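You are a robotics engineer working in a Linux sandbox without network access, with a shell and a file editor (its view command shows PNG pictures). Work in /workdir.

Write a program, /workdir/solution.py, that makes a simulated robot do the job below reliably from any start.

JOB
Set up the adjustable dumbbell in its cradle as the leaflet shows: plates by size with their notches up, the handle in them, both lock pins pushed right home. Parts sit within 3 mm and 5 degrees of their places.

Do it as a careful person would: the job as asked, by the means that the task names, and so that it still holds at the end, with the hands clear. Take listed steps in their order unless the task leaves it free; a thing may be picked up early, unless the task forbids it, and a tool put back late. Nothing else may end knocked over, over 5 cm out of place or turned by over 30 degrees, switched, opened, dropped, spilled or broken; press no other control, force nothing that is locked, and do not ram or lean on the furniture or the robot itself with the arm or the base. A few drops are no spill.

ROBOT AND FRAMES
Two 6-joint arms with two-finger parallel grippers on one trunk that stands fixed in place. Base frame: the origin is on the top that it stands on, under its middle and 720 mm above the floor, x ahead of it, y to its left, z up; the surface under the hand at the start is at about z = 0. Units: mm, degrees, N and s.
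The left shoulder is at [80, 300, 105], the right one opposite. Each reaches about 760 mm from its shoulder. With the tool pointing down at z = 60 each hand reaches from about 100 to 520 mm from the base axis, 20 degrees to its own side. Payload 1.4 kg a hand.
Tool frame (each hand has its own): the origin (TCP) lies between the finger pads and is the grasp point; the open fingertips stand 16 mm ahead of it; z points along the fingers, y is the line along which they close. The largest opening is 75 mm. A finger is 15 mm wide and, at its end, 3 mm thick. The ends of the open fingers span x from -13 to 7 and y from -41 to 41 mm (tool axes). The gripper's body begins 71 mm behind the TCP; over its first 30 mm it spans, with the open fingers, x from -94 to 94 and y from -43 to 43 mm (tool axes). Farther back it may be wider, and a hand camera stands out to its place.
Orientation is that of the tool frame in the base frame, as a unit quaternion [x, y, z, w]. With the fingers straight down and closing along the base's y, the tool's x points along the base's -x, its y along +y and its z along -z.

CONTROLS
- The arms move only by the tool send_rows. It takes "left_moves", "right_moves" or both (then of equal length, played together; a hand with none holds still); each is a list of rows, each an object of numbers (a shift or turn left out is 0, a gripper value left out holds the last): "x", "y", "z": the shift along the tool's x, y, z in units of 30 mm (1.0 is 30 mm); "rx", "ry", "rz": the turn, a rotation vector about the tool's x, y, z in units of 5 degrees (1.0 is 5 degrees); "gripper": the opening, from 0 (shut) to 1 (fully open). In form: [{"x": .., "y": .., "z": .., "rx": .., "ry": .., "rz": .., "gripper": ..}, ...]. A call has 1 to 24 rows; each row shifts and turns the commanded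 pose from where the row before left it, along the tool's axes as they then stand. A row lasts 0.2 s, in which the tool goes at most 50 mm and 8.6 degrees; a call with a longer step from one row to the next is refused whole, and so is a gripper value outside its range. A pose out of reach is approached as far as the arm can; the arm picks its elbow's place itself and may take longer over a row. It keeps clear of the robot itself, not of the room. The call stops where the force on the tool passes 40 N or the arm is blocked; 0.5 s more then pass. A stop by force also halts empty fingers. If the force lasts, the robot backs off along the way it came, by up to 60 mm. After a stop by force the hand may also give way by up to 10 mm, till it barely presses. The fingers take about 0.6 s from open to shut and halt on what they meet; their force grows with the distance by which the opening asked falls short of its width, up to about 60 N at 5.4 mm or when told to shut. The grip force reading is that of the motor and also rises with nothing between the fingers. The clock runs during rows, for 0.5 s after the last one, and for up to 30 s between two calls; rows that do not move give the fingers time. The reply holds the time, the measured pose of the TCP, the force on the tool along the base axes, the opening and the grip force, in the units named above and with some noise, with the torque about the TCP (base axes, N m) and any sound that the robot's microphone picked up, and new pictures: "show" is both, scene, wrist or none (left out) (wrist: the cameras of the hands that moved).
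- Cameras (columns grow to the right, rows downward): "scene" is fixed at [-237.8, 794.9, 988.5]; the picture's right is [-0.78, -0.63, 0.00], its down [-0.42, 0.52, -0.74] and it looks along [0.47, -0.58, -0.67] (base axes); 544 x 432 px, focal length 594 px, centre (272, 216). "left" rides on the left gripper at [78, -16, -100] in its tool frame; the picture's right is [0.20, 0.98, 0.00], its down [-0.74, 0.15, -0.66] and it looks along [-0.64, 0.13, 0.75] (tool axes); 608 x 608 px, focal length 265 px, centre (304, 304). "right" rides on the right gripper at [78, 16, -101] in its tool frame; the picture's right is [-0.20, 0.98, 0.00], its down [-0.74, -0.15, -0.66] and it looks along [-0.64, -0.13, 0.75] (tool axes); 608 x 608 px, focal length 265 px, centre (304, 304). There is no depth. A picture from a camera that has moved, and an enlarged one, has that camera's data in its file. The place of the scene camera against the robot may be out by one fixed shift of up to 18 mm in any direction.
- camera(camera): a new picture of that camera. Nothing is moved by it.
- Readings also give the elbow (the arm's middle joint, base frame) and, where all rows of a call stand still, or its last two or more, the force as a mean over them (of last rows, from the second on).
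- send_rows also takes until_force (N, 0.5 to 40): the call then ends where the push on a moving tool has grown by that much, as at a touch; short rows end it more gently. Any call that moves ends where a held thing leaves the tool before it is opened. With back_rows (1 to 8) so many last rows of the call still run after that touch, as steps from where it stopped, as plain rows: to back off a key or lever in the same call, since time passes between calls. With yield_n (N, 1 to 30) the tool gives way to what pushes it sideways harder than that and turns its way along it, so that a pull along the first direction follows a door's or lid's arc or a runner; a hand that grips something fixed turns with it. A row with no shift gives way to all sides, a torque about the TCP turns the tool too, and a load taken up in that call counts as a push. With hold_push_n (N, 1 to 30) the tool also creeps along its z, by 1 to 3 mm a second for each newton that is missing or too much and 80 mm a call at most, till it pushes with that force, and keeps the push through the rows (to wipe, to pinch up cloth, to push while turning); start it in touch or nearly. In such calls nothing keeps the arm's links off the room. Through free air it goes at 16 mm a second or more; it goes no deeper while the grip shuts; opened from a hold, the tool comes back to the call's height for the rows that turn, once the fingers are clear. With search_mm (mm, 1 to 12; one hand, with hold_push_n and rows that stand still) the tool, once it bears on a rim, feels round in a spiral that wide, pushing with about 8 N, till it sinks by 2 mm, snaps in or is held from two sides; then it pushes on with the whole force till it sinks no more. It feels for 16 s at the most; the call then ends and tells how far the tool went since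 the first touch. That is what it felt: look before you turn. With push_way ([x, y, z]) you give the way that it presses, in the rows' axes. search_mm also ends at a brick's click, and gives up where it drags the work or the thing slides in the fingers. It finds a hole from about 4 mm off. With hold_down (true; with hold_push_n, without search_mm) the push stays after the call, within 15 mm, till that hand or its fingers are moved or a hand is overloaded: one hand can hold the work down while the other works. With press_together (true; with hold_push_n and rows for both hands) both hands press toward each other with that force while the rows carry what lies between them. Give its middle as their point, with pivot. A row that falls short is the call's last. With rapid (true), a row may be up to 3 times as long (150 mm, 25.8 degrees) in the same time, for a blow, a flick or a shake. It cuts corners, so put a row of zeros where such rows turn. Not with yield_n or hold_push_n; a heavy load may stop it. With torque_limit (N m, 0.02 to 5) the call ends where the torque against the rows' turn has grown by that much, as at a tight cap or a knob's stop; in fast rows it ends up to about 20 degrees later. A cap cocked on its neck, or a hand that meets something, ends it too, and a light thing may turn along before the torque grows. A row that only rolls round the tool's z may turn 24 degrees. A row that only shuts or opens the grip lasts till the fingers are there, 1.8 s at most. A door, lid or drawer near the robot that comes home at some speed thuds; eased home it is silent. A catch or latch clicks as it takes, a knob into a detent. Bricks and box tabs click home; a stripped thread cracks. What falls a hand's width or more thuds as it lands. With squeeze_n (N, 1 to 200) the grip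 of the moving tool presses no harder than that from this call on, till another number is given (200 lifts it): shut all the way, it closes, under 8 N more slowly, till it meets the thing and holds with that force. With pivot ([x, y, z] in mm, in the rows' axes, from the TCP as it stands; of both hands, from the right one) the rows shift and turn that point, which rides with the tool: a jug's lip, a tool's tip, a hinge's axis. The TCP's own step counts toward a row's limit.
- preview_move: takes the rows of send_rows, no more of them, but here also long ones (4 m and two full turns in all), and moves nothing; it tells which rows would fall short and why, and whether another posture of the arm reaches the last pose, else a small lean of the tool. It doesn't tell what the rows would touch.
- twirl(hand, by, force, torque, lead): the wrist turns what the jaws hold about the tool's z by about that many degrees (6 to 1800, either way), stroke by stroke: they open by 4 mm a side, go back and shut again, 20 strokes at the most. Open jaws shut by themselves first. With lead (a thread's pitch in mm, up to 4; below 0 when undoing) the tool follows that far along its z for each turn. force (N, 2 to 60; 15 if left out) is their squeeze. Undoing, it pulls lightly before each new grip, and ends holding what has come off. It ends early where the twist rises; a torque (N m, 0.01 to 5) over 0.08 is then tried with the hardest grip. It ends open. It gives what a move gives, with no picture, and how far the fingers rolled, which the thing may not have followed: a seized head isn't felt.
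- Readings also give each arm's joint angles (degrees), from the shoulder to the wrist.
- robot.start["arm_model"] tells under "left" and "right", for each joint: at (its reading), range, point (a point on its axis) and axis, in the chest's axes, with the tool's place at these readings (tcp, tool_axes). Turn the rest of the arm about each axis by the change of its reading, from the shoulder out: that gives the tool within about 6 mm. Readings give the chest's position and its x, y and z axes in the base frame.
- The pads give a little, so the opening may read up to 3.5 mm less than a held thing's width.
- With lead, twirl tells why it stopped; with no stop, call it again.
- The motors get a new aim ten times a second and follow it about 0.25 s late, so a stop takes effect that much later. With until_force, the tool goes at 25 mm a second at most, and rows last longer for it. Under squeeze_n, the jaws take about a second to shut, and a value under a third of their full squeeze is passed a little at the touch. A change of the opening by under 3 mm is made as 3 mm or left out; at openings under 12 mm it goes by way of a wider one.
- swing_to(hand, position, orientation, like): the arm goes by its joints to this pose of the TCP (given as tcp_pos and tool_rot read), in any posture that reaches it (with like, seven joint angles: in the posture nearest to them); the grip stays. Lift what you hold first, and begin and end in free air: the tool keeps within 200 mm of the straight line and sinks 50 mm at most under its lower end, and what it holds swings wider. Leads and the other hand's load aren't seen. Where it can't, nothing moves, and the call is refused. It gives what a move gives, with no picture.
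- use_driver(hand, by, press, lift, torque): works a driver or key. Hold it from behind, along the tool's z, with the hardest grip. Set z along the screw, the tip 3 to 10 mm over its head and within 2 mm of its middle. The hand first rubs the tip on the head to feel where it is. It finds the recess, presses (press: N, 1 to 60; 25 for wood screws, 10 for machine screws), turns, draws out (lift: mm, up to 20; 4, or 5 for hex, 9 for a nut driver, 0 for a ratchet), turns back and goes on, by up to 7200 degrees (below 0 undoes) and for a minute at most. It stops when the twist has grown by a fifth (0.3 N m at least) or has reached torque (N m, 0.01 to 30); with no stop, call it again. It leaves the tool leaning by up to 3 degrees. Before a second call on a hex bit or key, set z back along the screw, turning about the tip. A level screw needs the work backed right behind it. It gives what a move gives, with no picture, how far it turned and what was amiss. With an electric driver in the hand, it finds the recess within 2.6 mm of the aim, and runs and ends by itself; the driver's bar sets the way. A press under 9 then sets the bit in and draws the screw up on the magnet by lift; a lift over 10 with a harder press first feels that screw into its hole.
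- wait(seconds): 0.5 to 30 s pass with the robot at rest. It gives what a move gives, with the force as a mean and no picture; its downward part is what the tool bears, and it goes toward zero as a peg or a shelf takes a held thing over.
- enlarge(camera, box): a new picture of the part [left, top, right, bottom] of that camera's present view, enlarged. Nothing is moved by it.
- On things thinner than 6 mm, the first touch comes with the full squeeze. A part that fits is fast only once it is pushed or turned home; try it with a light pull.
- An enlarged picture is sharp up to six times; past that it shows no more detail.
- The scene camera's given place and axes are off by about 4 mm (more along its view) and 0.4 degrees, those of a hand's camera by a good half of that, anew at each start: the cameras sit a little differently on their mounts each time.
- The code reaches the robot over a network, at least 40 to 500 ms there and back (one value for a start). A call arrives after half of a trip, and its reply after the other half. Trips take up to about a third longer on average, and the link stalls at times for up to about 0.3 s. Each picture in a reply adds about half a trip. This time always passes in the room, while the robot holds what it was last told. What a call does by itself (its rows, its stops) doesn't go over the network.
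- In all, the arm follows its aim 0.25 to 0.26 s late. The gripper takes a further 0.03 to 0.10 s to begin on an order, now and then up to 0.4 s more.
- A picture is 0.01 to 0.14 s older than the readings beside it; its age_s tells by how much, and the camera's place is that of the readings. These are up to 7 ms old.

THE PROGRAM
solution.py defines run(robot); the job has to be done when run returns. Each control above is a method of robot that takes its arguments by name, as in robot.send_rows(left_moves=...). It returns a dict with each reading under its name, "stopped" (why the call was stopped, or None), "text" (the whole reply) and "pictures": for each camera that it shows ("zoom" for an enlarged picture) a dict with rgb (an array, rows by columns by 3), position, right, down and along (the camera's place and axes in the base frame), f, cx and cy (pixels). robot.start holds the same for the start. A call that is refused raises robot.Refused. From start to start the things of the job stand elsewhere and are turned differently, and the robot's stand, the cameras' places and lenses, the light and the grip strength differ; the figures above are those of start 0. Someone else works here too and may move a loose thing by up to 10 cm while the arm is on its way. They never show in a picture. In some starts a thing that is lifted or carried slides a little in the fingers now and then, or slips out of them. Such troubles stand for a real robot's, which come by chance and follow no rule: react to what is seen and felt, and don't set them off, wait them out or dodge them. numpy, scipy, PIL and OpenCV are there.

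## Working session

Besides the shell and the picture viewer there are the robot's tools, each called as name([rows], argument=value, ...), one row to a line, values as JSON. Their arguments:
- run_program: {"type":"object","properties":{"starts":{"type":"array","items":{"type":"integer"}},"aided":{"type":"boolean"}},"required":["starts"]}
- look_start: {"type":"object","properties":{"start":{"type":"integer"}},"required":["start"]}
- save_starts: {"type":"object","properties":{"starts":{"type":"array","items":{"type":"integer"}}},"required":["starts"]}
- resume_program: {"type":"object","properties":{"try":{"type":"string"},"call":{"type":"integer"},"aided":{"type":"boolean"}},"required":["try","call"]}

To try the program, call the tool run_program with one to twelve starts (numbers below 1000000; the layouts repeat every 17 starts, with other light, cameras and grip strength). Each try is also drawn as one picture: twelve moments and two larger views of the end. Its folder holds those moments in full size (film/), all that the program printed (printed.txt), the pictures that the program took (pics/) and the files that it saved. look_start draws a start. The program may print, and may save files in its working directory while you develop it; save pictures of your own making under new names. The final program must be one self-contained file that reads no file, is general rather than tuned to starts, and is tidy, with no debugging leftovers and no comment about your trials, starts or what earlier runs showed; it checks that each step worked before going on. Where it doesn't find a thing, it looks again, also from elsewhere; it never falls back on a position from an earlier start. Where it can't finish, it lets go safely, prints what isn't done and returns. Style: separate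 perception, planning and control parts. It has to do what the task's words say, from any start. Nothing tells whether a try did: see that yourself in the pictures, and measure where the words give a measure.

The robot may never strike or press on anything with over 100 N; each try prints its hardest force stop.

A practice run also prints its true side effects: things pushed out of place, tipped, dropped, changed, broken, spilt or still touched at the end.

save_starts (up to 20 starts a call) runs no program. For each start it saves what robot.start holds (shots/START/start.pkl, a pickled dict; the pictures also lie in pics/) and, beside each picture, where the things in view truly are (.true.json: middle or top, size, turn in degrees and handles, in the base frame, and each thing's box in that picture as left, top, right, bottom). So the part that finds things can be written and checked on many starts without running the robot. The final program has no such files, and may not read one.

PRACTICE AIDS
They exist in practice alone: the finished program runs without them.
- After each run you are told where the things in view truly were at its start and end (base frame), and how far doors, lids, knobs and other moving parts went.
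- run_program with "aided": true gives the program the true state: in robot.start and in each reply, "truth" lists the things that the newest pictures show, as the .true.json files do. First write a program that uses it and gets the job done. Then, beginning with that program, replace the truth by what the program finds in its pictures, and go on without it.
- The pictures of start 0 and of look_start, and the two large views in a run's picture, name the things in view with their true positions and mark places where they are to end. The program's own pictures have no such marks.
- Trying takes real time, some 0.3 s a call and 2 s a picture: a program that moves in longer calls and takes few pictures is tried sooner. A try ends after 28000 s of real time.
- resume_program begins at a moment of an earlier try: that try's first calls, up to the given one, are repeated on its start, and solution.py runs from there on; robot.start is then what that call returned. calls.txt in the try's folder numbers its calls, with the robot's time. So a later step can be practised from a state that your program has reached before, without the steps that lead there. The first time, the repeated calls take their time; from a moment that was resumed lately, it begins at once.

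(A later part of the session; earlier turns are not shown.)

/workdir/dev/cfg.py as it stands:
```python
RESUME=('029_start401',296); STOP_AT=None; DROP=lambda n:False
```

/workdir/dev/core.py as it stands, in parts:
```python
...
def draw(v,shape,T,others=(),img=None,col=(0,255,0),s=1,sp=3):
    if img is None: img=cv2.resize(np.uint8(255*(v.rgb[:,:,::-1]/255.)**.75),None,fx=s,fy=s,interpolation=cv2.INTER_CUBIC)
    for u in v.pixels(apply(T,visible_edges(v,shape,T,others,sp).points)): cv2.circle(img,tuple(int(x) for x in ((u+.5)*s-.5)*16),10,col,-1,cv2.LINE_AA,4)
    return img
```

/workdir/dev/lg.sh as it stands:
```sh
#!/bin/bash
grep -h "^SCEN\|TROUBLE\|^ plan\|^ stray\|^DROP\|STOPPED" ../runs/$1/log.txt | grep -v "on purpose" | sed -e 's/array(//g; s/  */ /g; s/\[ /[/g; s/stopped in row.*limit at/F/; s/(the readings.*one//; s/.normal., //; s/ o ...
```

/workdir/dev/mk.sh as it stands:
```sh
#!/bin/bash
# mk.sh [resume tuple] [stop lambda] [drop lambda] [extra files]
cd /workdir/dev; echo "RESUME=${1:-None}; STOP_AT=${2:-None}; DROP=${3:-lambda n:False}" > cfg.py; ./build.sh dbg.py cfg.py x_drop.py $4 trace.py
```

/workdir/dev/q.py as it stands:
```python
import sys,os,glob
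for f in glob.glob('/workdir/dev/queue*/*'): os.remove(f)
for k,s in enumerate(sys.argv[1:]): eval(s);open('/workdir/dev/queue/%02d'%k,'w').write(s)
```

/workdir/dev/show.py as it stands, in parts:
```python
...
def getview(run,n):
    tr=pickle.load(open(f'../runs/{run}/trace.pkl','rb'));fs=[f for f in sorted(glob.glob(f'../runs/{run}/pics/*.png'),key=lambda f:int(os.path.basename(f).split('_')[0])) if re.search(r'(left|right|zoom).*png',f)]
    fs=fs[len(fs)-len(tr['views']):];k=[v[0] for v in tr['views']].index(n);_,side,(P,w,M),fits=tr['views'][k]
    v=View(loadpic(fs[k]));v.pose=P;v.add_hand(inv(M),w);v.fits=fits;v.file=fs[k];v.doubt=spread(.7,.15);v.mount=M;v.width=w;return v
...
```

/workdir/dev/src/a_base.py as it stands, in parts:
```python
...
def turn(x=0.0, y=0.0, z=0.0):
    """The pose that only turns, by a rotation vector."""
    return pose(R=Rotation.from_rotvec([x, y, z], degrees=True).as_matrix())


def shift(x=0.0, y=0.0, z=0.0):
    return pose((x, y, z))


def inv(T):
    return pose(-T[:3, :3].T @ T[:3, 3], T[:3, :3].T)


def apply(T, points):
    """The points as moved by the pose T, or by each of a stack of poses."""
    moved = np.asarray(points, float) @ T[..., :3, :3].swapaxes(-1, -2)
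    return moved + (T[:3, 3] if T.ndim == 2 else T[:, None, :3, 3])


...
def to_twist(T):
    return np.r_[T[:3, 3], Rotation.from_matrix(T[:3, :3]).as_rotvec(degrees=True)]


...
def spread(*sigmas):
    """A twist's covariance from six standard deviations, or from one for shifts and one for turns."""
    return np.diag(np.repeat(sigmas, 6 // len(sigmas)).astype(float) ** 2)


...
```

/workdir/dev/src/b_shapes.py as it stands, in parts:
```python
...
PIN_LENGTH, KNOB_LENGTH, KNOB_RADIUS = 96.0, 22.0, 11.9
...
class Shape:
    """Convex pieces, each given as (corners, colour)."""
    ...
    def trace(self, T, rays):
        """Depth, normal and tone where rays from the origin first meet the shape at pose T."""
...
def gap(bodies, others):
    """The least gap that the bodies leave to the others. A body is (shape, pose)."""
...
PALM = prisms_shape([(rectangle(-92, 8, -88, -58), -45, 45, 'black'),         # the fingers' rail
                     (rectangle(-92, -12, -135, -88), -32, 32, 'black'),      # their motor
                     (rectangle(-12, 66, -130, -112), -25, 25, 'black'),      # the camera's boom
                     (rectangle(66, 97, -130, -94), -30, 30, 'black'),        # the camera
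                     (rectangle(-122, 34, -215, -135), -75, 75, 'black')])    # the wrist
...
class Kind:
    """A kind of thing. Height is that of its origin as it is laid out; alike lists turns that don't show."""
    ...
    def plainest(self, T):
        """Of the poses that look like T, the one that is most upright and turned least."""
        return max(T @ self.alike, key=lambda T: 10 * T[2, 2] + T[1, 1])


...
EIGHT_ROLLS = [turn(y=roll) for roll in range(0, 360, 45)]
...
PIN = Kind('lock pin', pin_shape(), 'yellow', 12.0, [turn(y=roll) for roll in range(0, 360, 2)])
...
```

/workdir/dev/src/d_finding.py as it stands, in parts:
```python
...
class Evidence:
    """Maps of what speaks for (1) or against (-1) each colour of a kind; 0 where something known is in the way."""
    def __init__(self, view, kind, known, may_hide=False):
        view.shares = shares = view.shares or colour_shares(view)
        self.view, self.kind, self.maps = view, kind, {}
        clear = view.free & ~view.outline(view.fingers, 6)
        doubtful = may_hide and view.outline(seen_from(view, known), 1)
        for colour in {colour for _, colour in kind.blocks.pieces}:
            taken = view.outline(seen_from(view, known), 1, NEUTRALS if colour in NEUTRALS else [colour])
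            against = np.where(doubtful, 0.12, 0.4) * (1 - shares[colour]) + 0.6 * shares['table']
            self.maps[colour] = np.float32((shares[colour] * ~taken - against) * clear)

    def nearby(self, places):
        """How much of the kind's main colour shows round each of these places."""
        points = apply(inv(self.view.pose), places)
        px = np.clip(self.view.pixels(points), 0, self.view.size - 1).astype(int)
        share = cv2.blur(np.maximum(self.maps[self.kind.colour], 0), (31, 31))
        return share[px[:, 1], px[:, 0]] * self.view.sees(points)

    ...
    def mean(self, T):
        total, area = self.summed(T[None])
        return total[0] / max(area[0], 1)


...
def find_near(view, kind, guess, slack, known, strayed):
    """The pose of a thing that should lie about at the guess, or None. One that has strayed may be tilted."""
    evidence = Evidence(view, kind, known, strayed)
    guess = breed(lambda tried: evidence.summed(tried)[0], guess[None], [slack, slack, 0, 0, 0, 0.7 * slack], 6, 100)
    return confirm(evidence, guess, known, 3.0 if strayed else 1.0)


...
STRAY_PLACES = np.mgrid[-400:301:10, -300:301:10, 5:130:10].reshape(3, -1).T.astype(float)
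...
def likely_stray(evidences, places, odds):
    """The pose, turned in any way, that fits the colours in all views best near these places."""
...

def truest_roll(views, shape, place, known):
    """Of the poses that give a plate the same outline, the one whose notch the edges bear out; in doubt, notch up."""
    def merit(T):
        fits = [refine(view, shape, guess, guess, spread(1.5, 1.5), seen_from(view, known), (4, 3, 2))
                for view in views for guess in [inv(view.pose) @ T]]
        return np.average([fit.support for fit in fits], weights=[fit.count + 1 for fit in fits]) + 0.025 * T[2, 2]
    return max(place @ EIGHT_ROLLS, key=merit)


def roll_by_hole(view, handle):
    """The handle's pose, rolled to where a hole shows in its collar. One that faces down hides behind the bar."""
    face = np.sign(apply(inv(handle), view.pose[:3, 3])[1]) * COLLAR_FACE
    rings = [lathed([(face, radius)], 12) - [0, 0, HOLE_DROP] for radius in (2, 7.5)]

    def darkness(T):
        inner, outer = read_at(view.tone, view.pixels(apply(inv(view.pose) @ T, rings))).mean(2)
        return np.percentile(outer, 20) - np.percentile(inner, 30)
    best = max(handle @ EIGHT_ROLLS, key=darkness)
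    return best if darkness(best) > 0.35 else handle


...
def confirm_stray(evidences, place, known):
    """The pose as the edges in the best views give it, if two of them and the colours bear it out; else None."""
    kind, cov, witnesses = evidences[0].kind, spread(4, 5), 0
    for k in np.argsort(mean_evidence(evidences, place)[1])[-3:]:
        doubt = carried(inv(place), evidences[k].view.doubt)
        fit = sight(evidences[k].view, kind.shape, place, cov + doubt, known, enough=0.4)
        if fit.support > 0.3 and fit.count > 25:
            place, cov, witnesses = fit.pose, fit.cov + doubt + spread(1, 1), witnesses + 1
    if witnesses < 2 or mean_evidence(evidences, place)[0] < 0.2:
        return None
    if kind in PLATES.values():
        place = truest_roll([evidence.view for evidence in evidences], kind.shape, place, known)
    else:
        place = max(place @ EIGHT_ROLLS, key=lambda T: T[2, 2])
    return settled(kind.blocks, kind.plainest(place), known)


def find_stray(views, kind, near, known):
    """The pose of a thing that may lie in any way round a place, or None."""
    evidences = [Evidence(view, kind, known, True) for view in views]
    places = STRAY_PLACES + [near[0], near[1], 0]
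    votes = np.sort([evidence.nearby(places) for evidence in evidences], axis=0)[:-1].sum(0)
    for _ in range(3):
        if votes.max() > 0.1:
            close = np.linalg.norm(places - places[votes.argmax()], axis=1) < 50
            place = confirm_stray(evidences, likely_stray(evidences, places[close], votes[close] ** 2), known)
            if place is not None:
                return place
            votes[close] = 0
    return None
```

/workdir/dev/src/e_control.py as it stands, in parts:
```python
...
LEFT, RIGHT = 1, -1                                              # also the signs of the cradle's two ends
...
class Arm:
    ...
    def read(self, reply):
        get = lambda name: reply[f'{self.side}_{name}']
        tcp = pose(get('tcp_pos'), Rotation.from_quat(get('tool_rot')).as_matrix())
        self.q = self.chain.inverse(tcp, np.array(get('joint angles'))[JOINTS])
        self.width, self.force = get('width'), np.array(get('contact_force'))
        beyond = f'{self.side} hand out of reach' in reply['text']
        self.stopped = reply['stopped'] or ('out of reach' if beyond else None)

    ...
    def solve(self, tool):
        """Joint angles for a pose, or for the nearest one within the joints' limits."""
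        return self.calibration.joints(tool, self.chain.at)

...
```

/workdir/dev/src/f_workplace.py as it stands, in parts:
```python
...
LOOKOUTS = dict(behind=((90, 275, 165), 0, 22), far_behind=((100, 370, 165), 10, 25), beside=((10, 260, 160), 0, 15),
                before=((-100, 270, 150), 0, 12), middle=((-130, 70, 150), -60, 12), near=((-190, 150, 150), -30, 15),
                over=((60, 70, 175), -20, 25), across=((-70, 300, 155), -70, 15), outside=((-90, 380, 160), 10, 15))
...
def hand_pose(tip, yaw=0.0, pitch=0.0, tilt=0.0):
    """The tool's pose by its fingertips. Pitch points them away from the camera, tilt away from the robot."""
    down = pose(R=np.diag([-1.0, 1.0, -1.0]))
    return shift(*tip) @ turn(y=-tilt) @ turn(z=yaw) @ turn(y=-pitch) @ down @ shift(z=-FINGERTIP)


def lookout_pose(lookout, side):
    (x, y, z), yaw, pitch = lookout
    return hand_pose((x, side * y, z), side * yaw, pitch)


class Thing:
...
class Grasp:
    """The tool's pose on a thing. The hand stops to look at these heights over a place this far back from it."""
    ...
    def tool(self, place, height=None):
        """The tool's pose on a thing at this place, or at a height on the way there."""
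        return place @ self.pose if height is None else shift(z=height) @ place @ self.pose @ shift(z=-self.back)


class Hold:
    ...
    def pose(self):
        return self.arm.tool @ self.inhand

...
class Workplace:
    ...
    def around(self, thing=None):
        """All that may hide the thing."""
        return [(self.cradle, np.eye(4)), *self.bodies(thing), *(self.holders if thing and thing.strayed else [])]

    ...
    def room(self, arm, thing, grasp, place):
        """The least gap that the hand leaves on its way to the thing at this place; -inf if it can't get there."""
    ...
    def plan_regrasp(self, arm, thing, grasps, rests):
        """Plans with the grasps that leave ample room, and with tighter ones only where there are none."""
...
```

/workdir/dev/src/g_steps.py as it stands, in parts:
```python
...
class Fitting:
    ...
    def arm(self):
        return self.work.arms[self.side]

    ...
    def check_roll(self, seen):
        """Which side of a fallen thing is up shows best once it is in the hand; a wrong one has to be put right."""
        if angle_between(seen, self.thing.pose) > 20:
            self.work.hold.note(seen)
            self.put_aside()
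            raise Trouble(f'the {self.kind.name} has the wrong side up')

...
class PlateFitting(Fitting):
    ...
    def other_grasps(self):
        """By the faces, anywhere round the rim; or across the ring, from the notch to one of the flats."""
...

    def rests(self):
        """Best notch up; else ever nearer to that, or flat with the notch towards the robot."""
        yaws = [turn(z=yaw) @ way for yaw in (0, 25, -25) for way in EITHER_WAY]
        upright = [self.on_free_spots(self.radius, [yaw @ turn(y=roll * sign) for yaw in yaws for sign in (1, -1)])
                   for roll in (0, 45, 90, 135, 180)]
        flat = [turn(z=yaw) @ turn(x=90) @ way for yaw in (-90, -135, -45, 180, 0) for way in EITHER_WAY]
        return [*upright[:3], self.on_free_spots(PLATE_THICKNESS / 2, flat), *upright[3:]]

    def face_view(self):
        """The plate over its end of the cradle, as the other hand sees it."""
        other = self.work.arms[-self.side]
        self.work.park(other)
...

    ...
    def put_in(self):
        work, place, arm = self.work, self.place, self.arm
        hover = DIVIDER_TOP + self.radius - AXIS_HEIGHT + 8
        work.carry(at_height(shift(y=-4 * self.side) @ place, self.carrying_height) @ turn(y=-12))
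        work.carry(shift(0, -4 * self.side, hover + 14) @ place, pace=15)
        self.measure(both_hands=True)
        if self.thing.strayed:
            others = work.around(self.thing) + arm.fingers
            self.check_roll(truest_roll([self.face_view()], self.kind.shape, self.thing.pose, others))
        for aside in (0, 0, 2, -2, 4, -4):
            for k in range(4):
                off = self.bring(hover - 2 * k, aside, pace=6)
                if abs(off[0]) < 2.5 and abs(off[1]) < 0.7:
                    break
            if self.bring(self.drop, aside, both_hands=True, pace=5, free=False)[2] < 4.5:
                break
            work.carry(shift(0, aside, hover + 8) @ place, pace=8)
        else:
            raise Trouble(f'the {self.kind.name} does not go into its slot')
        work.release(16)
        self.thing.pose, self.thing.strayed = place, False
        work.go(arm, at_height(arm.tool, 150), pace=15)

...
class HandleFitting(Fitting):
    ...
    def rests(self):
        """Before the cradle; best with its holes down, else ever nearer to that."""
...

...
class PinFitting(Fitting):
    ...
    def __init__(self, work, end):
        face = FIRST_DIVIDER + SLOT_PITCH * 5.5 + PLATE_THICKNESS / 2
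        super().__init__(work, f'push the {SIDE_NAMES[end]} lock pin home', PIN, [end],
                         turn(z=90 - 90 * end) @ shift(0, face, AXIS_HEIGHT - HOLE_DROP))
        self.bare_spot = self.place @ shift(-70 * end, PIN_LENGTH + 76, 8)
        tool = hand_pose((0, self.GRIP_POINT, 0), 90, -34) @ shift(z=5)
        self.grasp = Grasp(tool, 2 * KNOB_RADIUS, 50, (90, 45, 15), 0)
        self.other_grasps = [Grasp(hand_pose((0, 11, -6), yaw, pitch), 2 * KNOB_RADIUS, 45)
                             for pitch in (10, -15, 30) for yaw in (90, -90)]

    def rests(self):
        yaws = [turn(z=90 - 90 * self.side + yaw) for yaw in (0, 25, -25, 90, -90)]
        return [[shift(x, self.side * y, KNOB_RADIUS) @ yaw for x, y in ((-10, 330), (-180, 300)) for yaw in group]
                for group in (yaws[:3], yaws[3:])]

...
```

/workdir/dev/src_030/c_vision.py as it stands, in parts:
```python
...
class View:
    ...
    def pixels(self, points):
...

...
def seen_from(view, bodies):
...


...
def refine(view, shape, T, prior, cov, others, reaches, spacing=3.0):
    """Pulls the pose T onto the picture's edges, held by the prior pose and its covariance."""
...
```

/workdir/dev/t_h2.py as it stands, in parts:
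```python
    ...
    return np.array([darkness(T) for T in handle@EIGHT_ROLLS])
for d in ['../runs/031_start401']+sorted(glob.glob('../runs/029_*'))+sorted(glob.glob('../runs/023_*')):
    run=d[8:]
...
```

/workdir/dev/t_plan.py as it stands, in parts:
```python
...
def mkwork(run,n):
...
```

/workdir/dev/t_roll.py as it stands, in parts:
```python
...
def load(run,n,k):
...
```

```bash
cd /workdir/dev; export OMP_NUM_THREADS=1; cat > t_pin3.py <<'E'
from t_plan import *
def edge_support(views,shape,T,known):
    fits=[refine(view,shape,guess,guess,spread(1.5,1.5),seen_from(view,known),(4,3,2)) for view in views for guess in [inv(view.pose)@T]]
    return np.average([f.support for f in fits],weights=[f.count+1 for f in fits]),sum(f.support*f.count for f in fits)
for run,ns,near in(('034_start401',(573,575,577),(0,-160)),('034_start401',(424,426,428),(0,268)),('031_start401',(384,386,388),(-120,325))):
    w=mkwork(run,ns[0]);vs=[getview(run,n) for n in ns];known=[(w.cradle,np.eye(4)),*w.holders]
    ev=[Evidence(v,PIN,known,True) for v in vs];places=STRAY_PLACES+[*near,0]
    votes=np.sort([e.nearby(places) for e in ev],axis=0)[:-1].sum(0);close=np.linalg.norm(places-places[votes.argmax()],axis=1)<50
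    g=likely_stray(ev,places[close],votes[close]**2);knob=apply(g,[0,11,0]);t0=time.time()
    turns=[turn(x=-90)]+[turn(z=yaw)@turn(x=5) for yaw in range(0,360,6)]
    P=[g]+[shift(knob[0],knob[1],11.5)@T@shift(y=-11) for T in turns];S=np.array([edge_support(vs,PIN.shape,T,known) for T in P])
    print(run,ns,knob.round(1),'%.1fs'%(time.time()-t0),'guess',S[0].round(2),g[:3,1].round(2),'stand',S[1].round(2))
    for c in(0,1): print('   ',[((k-2)*6,round(S[k,c],2)) for k in np.argsort(-S[:,c])[:4]])
E
python3 -W ignore t_pin3.py
```

```text
034_start401 (573, 575, 577) [  27.9 -195.7   12.3] 4.3s guess [ 0.34 63.68] [ 0.62 -0.78  0.08] stand [  0.55 172.54]
    [(np.int64(-6), np.float64(0.55)), (np.int64(-12), np.float64(0.34)), (np.int64(222), np.float64(0.33)), (np.int64(78), np.float64(0.32))]
    [(np.int64(-6), np.float64(172.54)), (np.int64(30), np.float64(78.0)), (np.int64(48), np.float64(69.7)), (np.int64(252), np.float64(65.02))]
034_start401 (424, 426, 428) [  2.7 273.4  11.7] 2.2s guess [  0.46 170.43] [-0.02  1.    0.04] stand [ 0.19 65.89]
    [(np.int64(-12), np.float64(0.46)), (np.int64(6), np.float64(0.4)), (np.int64(0), np.float64(0.39)), (np.int64(12), np.float64(0.29))]
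    [(np.int64(-12), np.float64(170.43)), (np.int64(0), np.float64(165.26)), (np.int64(6), np.float64(157.44)), (np.int64(12), np.float64(122.34))]
031_start401 (384, 386, 388) [-123.9  334.7   14.6] 1.5s guess [  0.47 166.98] [ 0.2   0.98 -0.07] stand [ 0.13 42.35]
    [(np.int64(-12), np.float64(0.47)), (np.int64(348), np.float64(0.39)), (np.int64(354), np.float64(0.35)), (np.int64(342), np.float64(0.28))]
    [(np.int64(-12), np.float64(166.98)), (np.int64(348), np.float64(111.02)), (np.int64(354), np.float64(101.73)), (np.int64(6), np.float64(89.62))]
```

```bash
cd /workdir/dev; export OMP_NUM_THREADS=1; python3 - <<'E'
p='src/d_finding.py';s=open(p).read()
old=s[s.index("def truest_roll("):s.index("def roll_by_hole(")]
new='''def best_shown(views, shape, poses, known):
    """Of these poses, the one that the edges in the views bear out best; in doubt, the most upright."""
    def merit(T):
        fits = [refine(view, shape, guess, guess, spread(1.5, 1.5), seen_from(view, known), (4, 3, 2))
                for view in views for guess in [inv(view.pose) @ T]]
        return np.average([fit.support for fit in fits], weights=[fit.count + 1 for fit in fits]) + 0.025 * T[2, 2]
    return max(poses, key=merit)


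def pin_rests(guess):
    """The guess, and how else a pin may lie or stand with its knob there: its shaft is too shiny to tell by colour."""
    x, y, _ = apply(guess, [0, KNOB_LENGTH / 2, 0])
    turns = [turn(x=-90)] + [turn(z=yaw) @ turn(x=5) for yaw in range(0, 360, 6)]
    return [PIN.plainest(guess)] + [shift(x, y, KNOB_RADIUS) @ T @ shift(y=-KNOB_LENGTH / 2) for T in turns]


'''
s=s.replace(old,new)
s=s.replace("truest_roll([evidence.view for evidence in evidences], kind.shape, place, known)","best_shown([evidence.view for evidence in evidences], kind.shape, place @ EIGHT_ROLLS, known)")
s=s.replace('''            place = confirm_stray(evidences, likely_stray(evidences, places[close], votes[close] ** 2), known)
''','''            guess = likely_stray(evidences, places[close], votes[close] ** 2)
            guess = best_shown(views, kind.shape, pin_rests(guess), known) if kind is PIN else guess
            place = confirm_stray(evidences, guess, known)
''')
open(p,'w').write(s)
p='src/g_steps.py';s=open(p).read()
s=s.replace('''            others = work.around(self.thing) + arm.fingers
            self.check_roll(truest_roll([self.face_view()], self.kind.shape, self.thing.pose, others))''','''            rolls, others = self.thing.pose @ EIGHT_ROLLS, work.around(self.thing) + arm.fingers
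            self.check_roll(best_shown([self.face_view()], self.kind.shape, rolls, others))''')
s=s.replace('''        self.other_grasps = [Grasp(hand_pose((0, 11, -6), yaw, pitch), 2 * KNOB_RADIUS, 45)
                             for pitch in (10, -15, 30) for yaw in (90, -90)]
''','''        tools = [hand_pose((0, 11, -6), yaw, pitch) for pitch in (10, -15, 30) for yaw in (90, -90)]
        tools += [turn(y=roll) @ hand_pose((0, 11, -5), 90, pitch) for pitch in (45, 35) for roll in range(0, 360, 30)]
        self.other_grasps = [Grasp(tool, 2 * KNOB_RADIUS, 45) for tool in tools]      # the latter for one on its end
''')
s=s.replace("for yaw in (0, 25, -25, 90, -90)]\n        return [[shift(x, self.side * y, KNOB_RADIUS)","for yaw in (0, 25, -25, 90, -90, 135, -135)]\n        return [[shift(x, self.side * y, KNOB_RADIUS)")
open(p,'w').write(s)
E
cat > t_pin4.py <<'E'
from t_plan import *
run='034_start401';w=mkwork(run,573);w.loose=[];f=PinFitting(w,RIGHT);a=w.arms[RIGHT];o=w.arms[LEFT];o.q=o.solve(lookout_pose(LOOKOUTS['outside'],1))
g=f.other_grasps[6];print('tip in tool',apply(inv(g.pose),[0,-96,0]).round(),gap([(PALM,g.pose)],[(PIN.shape,np.eye(4))]))
vs=[getview(run,n) for n in (573,575,577)];known=[(w.cradle,np.eye(4)),*w.holders]
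P=find_stray(vs,PIN,(0,-160),known);print(P.round(2));print([round(Evidence(v,PIN,known,True).mean(P),2) for v in vs],[find_near(v,PIN,P,3,known,True) is not None for v in vs])
for xy in(P[:2,3],(0,-270),(-70,-330),(-120,-340)):
    T=P.copy();T[:2,3]=xy;t=Thing(PIN,T);t.strayed=True
    try: g,r=w.plan_regrasp(a,t,f.other_grasps,f.rests());print(f.other_grasps.index(g),g.tool(T)[:3,2].round(2),g.tool(r)[:3,2].round(2),to_twist(r).round(),w.room(a,t,g,T))
    except Trouble as e: print(e,max(w.room(a,t,g,T) for g in f.other_grasps))
E
python3 -W ignore t_pin4.py
```

```text
tip in tool [ 72.  -0. -63.] 15.0Traceback (most recent call last):
  File "/workdir/dev/t_pin4.py", line 5, in <module>
    P=find_stray(vs,PIN,(0,-160),known);print(P.round(2));print([round(Evidence(v,PIN,known,True).mean(P),2) for v in vs],[find_near(v,PIN,P,3,known,True) is not None for v in vs])
                                              ^^^^^^^
AttributeError: 'NoneType' object has no attribute 'round'
```

```bash
cd /workdir/dev; export OMP_NUM_THREADS=1; cat > t_pin5.py <<'E'
from t_plan import *
ims=[]
for run,ns,near in(('034_start401',(573,575,577),(0,-160)),('034_start401',(424,426,428),(0,268)),('031_start401',(384,386,388),(-120,325))):
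    w=mkwork(run,ns[0]);vs=[getview(run,n) for n in ns];known=[(w.cradle,np.eye(4)),*w.holders]
    ev=[Evidence(v,PIN,known,True) for v in vs];places=STRAY_PLACES+[*near,0]
    votes=np.sort([e.nearby(places) for e in ev],axis=0)[:-1].sum(0);close=np.linalg.norm(places-places[votes.argmax()],axis=1)<50
    g=likely_stray(ev,places[close],votes[close]**2);P=best_shown(vs,PIN.shape,pin_rests(g),known)
    K=Kind('k',PIN.shape,'yellow',12,[np.eye(4)],blocks=Shape(PIN.shape.pieces[:1]))
    print([round(e.mean(P),2) for e in ev],'knob only',[round(Evidence(v,K,known,True).mean(P),2) for v in vs])
    for v in vs:
        p=v.pixels(apply(inv(v.pose)@P,[[0,-37,0]]))[0];h=110;x,y=np.clip(p,h,608-h).astype(int)
        ims.append(draw(v,PIN.shape,inv(v.pose)@P,s=1.5,sp=9)[int((y-h)*1.5):int((y-h)*1.5)+330,int((x-h)*1.5):int((x-h)*1.5)+330])
cv2.imwrite('/tmp/a.png',np.vstack([np.hstack(ims[k:k+3]) for k in range(0,6,3)]))
E
python3 -W ignore t_pin5.py
```

```text
[np.float64(-0.03), np.float64(-0.17), np.float64(-0.2)] knob only [np.float64(0.34), np.float64(0.41), np.float64(0.02)]
[np.float64(0.38), np.float64(0.46), np.float64(0.3)] knob only [np.float64(0.69), np.float64(0.72), np.float64(0.35)]
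[np.float64(0.59), np.float64(0.53), np.float64(0.49)] knob only [np.float64(0.64), np.float64(0.57), np.float64(0.33)]
```

View /tmp/a.png

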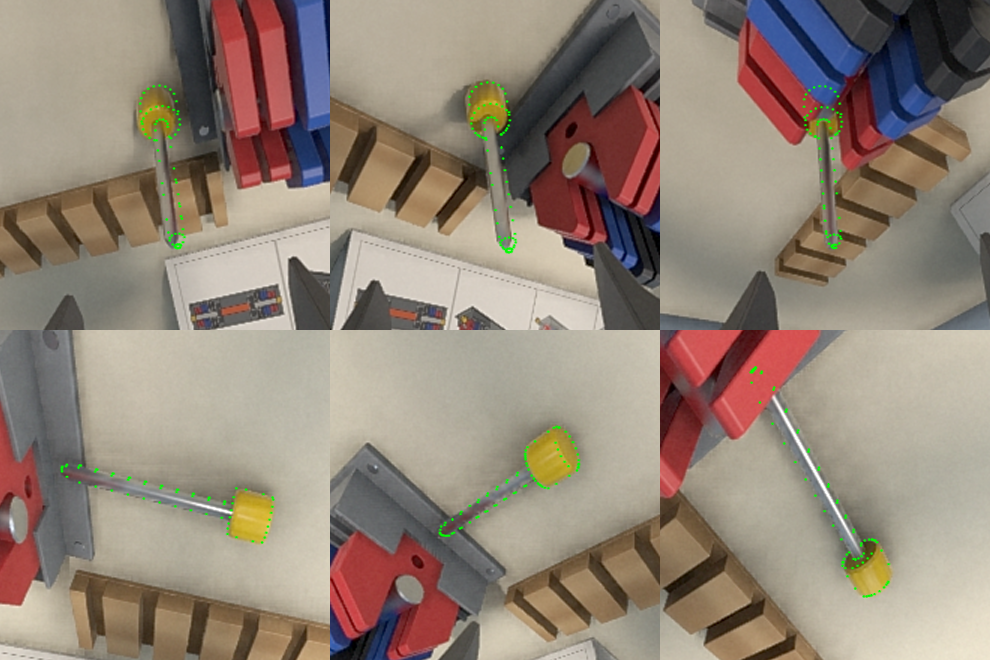

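```bash
cd /workdir/dev; export OMP_NUM_THREADS=1; python3 - <<'E'
p='src/d_finding.py';s=open(p).read()
s=s.replace('''            self.maps[colour] = np.float32(''','''            if may_hide and colour == 'steel':
                against = -0.1 * shares['table']        # turned oddly, it mirrors the bench
            self.maps[colour] = np.float32(''')
open(p,'w').write(s)
E
python3 -W ignore t_pin4.py; python3 -W ignore t_pin5.py
```

```text
tip in tool [ 72.  -0. -63.] 15.0
[np.float64(0.25), np.float64(0.26), np.float64(0.07)] knob only [np.float64(0.37), np.float64(0.41), np.float64(0.03)]
[np.float64(0.58), np.float64(0.6), np.float64(0.5)] knob only [np.float64(0.67), np.float64(0.74), np.float64(0.34)]
[np.float64(0.62), np.float64(0.52), np.float64(0.57)] knob only [np.float64(0.65), np.float64(0.51), np.float64(0.32)]Traceback (most recent call last):
  File "/workdir/dev/t_pin4.py", line 5, in <module>
    P=find_stray(vs,PIN,(0,-160),known);print(P.round(2));print([round(Evidence(v,PIN,known,True).mean(P),2) for v in vs],[find_near(v,PIN,P,3,known,True) is not None for v in vs])
                                              ^^^^^^^
AttributeError: 'NoneType' object has no attribute 'round'
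```

```bash
cd /workdir/dev; export OMP_NUM_THREADS=1; sed -i "s/against = -0.1 \* shares\['table'\]/against = -0.2 * shares['table']/" src/d_finding.py; python3 -W ignore t_pin4.py; python3 q.py; ./mk.sh "('034_start401',567)"; grep -n "" ../runs/034_start401/calls.txt | sed -n '1,3p;566,571p'
```

```text
tip in tool [ 72.  -0. -63.] 15.0
[[  -0.48   -0.     -0.87   26.85]
 [   0.87   -0.     -0.48 -198.49]
 [  -0.     -1.      0.     22.  ]
 [   0.      0.      0.      1.  ]]
[np.float64(0.28), np.float64(0.29), np.float64(0.09)] [True, True, False]
the lock pin lies where the hand has no room -inf
the lock pin lies where the hand has no room -inf
the lock pin lies where the hand has no room -inf
the lock pin lies where the hand has no room -inf
1:1 1.8 s send_rows
2:2 4.5 s send_rows
3:3 4.7 s camera
566:566 1067.2 s send_rows
567:567 1068.8 s send_rows
568:568 1071.7 s send_rows
569:569 1071.9 s camera
570:570 1077.6 s send_rows
571:571 1080.2 s send_rows
```

```bash
cd /workdir/dev; export OMP_NUM_THREADS=1; python3 - <<'E'
p='src/g_steps.py';s=open(p).read()
old=s[s.index("        tools = [hand_pose((0, 11, -6), yaw, pitch)"):s.index("    def rests(self):\n        yaws = [turn(z=90 - 90")]
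new='''        by_knob = [Grasp(hand_pose((0, 11, -6), yaw, pitch), 2 * KNOB_RADIUS, 45)
                   for pitch in (10, -15, 30) for yaw in (90, -90)]
        by_shaft = [Grasp(turn(y=roll) @ hand_pose((0, -60, -5), 90 * way, 30 * way), 8, 35)     # for one on its end
                    for roll in range(0, 360, 30) for way in (1, -1)]
        self.other_grasps = by_knob + by_shaft

'''
s=s.replace(old,new);open(p,'w').write(s)
E
python3 -W ignore t_pin4.py;./mk.sh "('034_start401',567)"
```

```text
tip in tool [29. -0. -6.] 15.0
[[  -0.48   -0.     -0.87   26.85]
 [   0.87   -0.     -0.48 -198.49]
 [  -0.     -1.      0.     22.  ]
 [   0.      0.      0.      1.  ]]
[np.float64(0.28), np.float64(0.29), np.float64(0.09)] [True, True, False]
7 [ 0.76  0.42 -0.5 ] [ 0.   -0.5  -0.87] [-180. -300.   12.    0.    0.  180.] 10.0
7 [ 0.76  0.42 -0.5 ] [ 0.   -0.5  -0.87] [-180. -300.   12.    0.    0.  180.] 10.0
6 [ 0.76  0.42 -0.5 ] [ 0.21 -0.45 -0.87] [ -10. -330.   12.   -0.   -0. -155.] 10.0
7 [ 0.76  0.42 -0.5 ] [ 0.   -0.5  -0.87] [-180. -300.   12.    0.    0.  180.] 10.0
```

resume_program(try="034_start401", call=569, aided=true)

```text
start 401: the program ran to its end; ended at 1589 s after 139 calls; force stops 1, the hardest at 46 N; side effects: none; picture: runs/035_start401/film.png
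truly, at the start (base frame, mm): large weight plate middle [455.0, 312.0, 57.0], turned -90.0 degrees; large weight plate middle [455.0, 198.0, 57.0], turned -90.0 degrees; medium weight plate middle [455.0, 350.0, 51.0], turned -90.0 degrees; medium weight plate middle [455.0, 236.0, 51.0], turned -90.0 degrees; small weight plate middle [455.0, 160.0, 45.0], turned -90.0 degrees; small weight plate middle [455.0, 274.0, 45.0], turned -90.0 degrees; lock pin middle [230.0, 268.0, 12.0], turned -1.0 degrees; large weight plate middle [455.0, -390.0, 57.0], turned -90.0 degrees; large weight plate middle [455.0, -276.0, 57.0], turned -90.0 degrees; medium weight plate middle [455.0, -238.0, 51.0], turned -90.0 degrees; medium weight plate middle [455.0, -352.0, 51.0], turned -90.0 degrees; small weight plate middle [455.0, -200.0, 45.0], turned -90.0 degrees; small weight plate middle [455.0, -314.0, 45.0], turned -90.0 degrees; lock pin middle [230.0, -308.0, 12.0], turned -179.0 degrees; dumbbell handle middle [196.0, -13.0, 40.0], turned 105.0 degrees; steel handle weight middle [230.0, 495.0, 50.0], turned -90.0 degrees
truly, at the end (base frame, mm): large weight plate middle [350.0, 64.0, 62.0], turned -90.0 degrees; large weight plate middle [350.0, 77.0, 62.0], turned -90.0 degrees; medium weight plate middle [349.0, 91.0, 62.0], turned -90.0 degrees; medium weight plate middle [349.0, 105.0, 62.0], turned -90.0 degrees; small weight plate middle [350.0, 132.0, 62.0], turned -90.0 degrees; small weight plate middle [350.0, 119.0, 62.0], turned -90.0 degrees; lock pin middle [349.0, 100.0, 35.0], turned 0.0 degrees; large weight plate middle [350.0, -104.0, 62.0], turned -90.0 degrees; large weight plate middle [350.0, -117.0, 62.0], turned -90.0 degrees;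 medium weight plate middle [350.0, -145.0, 62.0], turned -90.0 degrees; medium weight plate middle [350.0, -131.0, 62.0], turned -90.0 degrees; small weight plate middle [349.0, -173.0, 62.0], turned -90.0 degrees; small weight plate middle [350.0, -159.0, 62.0], turned -90.0 degrees; lock pin middle [377.0, -218.0, 59.0], turned -154.0 degrees; dumbbell handle middle [350.0, -20.0, 62.0], turned 90.0 degrees; steel handle weight middle [230.0, 495.0, 50.0], turned -90.0 degrees
Trouble: the lock pin lies where the hand has no room.
Trouble: the lock pin lies where the hand has no room.
Trouble: the lock pin lies where the hand has no room.
Trouble: the lock pin lies where the hand has no room.
Trouble: the lock pin lies where the hand has no room.
Trouble: the lock pin lies where the hand has no room.
Trouble: the lock pin lies where the hand has no room.
Trouble: the lock pin lies where the hand has no room.
Trouble: the lock pin lies where the hand has no room.
Trouble: the lock pin lies where the hand has no room.
Trouble: the lock pin lies where the hand has no room.
Trouble: the lock pin lies where the hand has no room.
Not done: push the right lock pin home.
```

```bash
cd /workdir/dev; export OMP_NUM_THREADS=1; ./lg.sh 035_start401 170 6; cat > t_pin6.py <<'E'
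from t_plan import *
run='035_start401';S=pickle.load(open(f'../runs/{run}/trace.pkl','rb'))['states'];n=sorted(S)[1];w=mkwork(run,n);t=w.lost[0];f=PinFitting(w,RIGHT);a=w.arms[RIGHT];o=w.arms[LEFT];o.q=o.solve(lookout_pose(LOOKOUTS['outside'],1))
print(t.pose.round(2),[x.kind.name for x in w.loose])
for g in f.other_grasps[6:]: print(g.tool(t.pose)[:3,2].round(2),g.pose[:3,2].round(2),round(w.room(a,t,g,t.pose),1),[round(w.room(a,t,g,r),1) for r in f.rests()[0]])
E
python3 -W ignore t_pin6.py
```

```text
SCENARIO {}
 stray 577 lock pin 3 ([26.9, -197. , 22. , -90. , 1.8, -1.8]), [0., 0., -1.]), 'up', [0.04, 1. , 0. ]), 'true-est [0.1 -1. -0. ] y-154.0 t180')
TROUBLE 582 the lock pin lies where the hand has no room
 stray 588 lock pin 3 ([28.1, -197.8, 22. , -66.4, 73.6, -73.6]), [0., -0., -1.]), 'up', [0.99, -0.1 , 0. ]), 'true-est [-1.1 -0.2 -0. ] y-154.0 t180')
TROUBLE 593 the lock pin lies where the hand has no room
 stray 599 lock pin 3 ([26.9, -197.2, 22. , -90. , 1.8, -1.8]), [0., 0., -1.]), 'up', [0.04, 1. , 0. ]), 'true-est [0.1 -0.8 -0. ] y-154.0 t180')
[[   1.      0.      0.04   26.9 ]
 [  -0.04    0.      1.   -197.04]
 [  -0.     -1.      0.     22.  ]
 [   0.      0.      0.      1.  ]] []
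[-0.03 -0.87 -0.5 ] [ 0.    0.5  -0.87] -inf [np.float64(-19.7), np.float64(7.0), -inf, -inf, -inf, -inf]
[-0.03 -0.87 -0.5 ] [-0.    0.5  -0.87] -inf [np.float64(-29.0), np.float64(-17.1), np.float64(-18.7), 10.0, 10.0, np.float64(-19.6)]
[-0.46 -0.73 -0.5 ] [-0.43  0.5  -0.75] -inf [-inf, -inf, -inf, -inf, -inf, -inf]
[-0.46 -0.73 -0.5 ] [-0.43  0.5  -0.75] -inf [-inf, -inf, -inf, -inf, -inf, -inf]
[-0.77 -0.4  -0.5 ] [-0.75  0.5  -0.43] -inf [-inf, -inf, -inf, -inf, -inf, -inf]
[-0.77 -0.4  -0.5 ] [-0.75  0.5  -0.43] -inf [-inf, -inf, -inf, -inf, -inf, -inf]
[-0.87  0.03 -0.5 ] [-0.87  0.5  -0.  ] -inf [-inf, -inf, -inf, -inf, -inf, -inf]
[-0.87  0.03 -0.5 ] [-0.87  0.5  -0.  ] -inf [-inf, -inf, -inf, -inf, -inf, -inf]
[-0.73  0.46 -0.5 ] [-0.75  0.5   0.43] -inf [-inf, -inf, -inf, -inf, -inf, -inf]
[-0.73  0.46 -0.5 ] [-0.75  0.5   0.43] -inf [-inf, -inf, -inf, -inf, -inf, -inf]
[-0.4   0.77 -0.5 ] [-0.43  0.5   0.75] -inf [-inf, -inf, -inf, -inf, -inf, -inf]
[-0.4   0.77 -0.5 ] [-0.43  0.5   0.75] -inf [-inf, -inf, -inf, -inf, -inf, -inf]
[ 0.03  0.87 -0.5 ] [-0.    0.5   0.87] 8.1 [-inf, -inf, -inf, -inf, -inf, -inf]
[ 0.03  0.87 -0.5 ] [0.   0.5  0.87] 10.0 [-inf, -inf, -inf, -inf, -inf, -inf]
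[ 0.46  0.73 -0.5 ] [0.43 0.5  0.75] -inf [-inf, -inf, -inf, -inf, -inf, -inf]
[ 0.46  0.73 -0.5 ] [0.43 0.5  0.75] 10.0 [-inf, -inf, -inf, -inf, -inf, -inf]
[ 0.77  0.4  -0.5 ] [0.75 0.5  0.43] -inf [-inf, -inf, -inf, -inf, -inf, -inf]
[ 0.77  0.4  -0.5 ] [0.75 0.5  0.43] 10.0 [-inf, -inf, -inf, -inf, -inf, -inf]
[ 0.87 -0.03 -0.5 ] [0.87 0.5  0.  ] -inf [-inf, -inf, -inf, -inf, -inf, -inf]
[ 0.87 -0.03 -0.5 ] [0.87 0.5  0.  ] -0.3 [-inf, -inf, -inf, -inf, -inf, -inf]
[ 0.73 -0.46 -0.5 ] [ 0.75  0.5  -0.43] -19.8 [-inf, -inf, -inf, -inf, -inf, -inf]
[ 0.73 -0.46 -0.5 ] [ 0.75  0.5  -0.43] -4.2 [-inf, -inf, -inf, -inf, -inf, -inf]
[ 0.4  -0.77 -0.5 ] [ 0.43  0.5  -0.75] -27.0 [-inf, -inf, -inf, -inf, -inf, -inf]
[ 0.4  -0.77 -0.5 ] [ 0.43  0.5  -0.75] -20.3 [-inf, -inf, -inf, -inf, -inf, -inf]
```

```bash
cd /workdir/dev; ls; cat build.sh mk.sh; wc -l src/*.py; awk 'length>120 {print FILENAME": "FNR}' src/*.py
```

```text
an3.py
an3_006_start13.pkl
an3_006_start7.pkl
an3_006_start9.pkl
an3b.py
an3c.py
an3d.py
an4.py
bench.pkl
bench.py
build.sh
cfg.py
cls.py
colours.pkl
common.py
core.py
cr0.pkl
cr1.pkl
cr1.py
cradle_cal.py
dbg.py
e1.py
e10.py
e11.py
e2.py
e3.py
e4.py
e5.py
e6.py
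e7.py
e8.py
e9.py
fing.py
fr.pkl
kin.py
lg.sh
lg2.sh
mk.sh
mkbench.py
pinfit.py
pinfit2.py
q.py
queue
queue_done
raw.py
reach.py
rect.py
show.py
src
src_018
src_019
src_023
src_030
summ.sh
sv.py
t1.py
t_col.py
t_cov.py
t_cov2.py
t_cr.py
t_end.py
t_end2.py
t_end3.py
t_find.py
t_fr.py
t_fr2.py
t_g.py
t_h.py
t_h2.py
t_h3.py
t_ik.py
t_ik2.py
t_leaf.py
t_moved.py
t_own.py
t_own2.py
t_own3.py
t_own4.py
t_palm.py
t_pin.py
t_pin2.py
t_pin3.py
t_pin4.py
t_pin5.py
t_pin6.py
t_piv.py
t_plan.py
t_q.py
t_rack.py
t_reach.py
t_real.py
t_roll.py
t_roll2.py
t_w.py
t_w2.py
t_w3.py
t_w4.py
t_w5.py
trace.py
util.py
vis0.py
x_drop.py
x_order.py
x_stats.py
xlib.py
#!/bin/bash
cd /workdir/dev
python3 - "$@" <<'P'
import sys,glob
fs=sorted(glob.glob('src/*.py'))
skip=[a[1:] for a in sys.argv[1:] if a.startswith('-')]
fs=[f for f in fs if not any(s in f for s in skip)]+[a for a in sys.argv[1:] if not a.startswith('-')]
s='\n\n\n'.join(open(f).read().strip('\n') for f in fs)+'\n'
compile(s,'solution.py','exec');open('../solution.py','w').write(s)
P
#!/bin/bash
# mk.sh [resume tuple] [stop lambda] [drop lambda] [extra files]
cd /workdir/dev; echo "RESUME=${1:-None}; STOP_AT=${2:-None}; DROP=${3:-lambda n:False}" > cfg.py; ./build.sh dbg.py cfg.py x_drop.py $4 trace.py
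   94 src/a_base.py
  227 src/b_shapes.py
  236 src/c_vision.py
  257 src/d_finding.py
  285 src/e_control.py
  335 src/f_workplace.py
  509 src/g_steps.py
 1943 total
src/g_steps.py: 8
```

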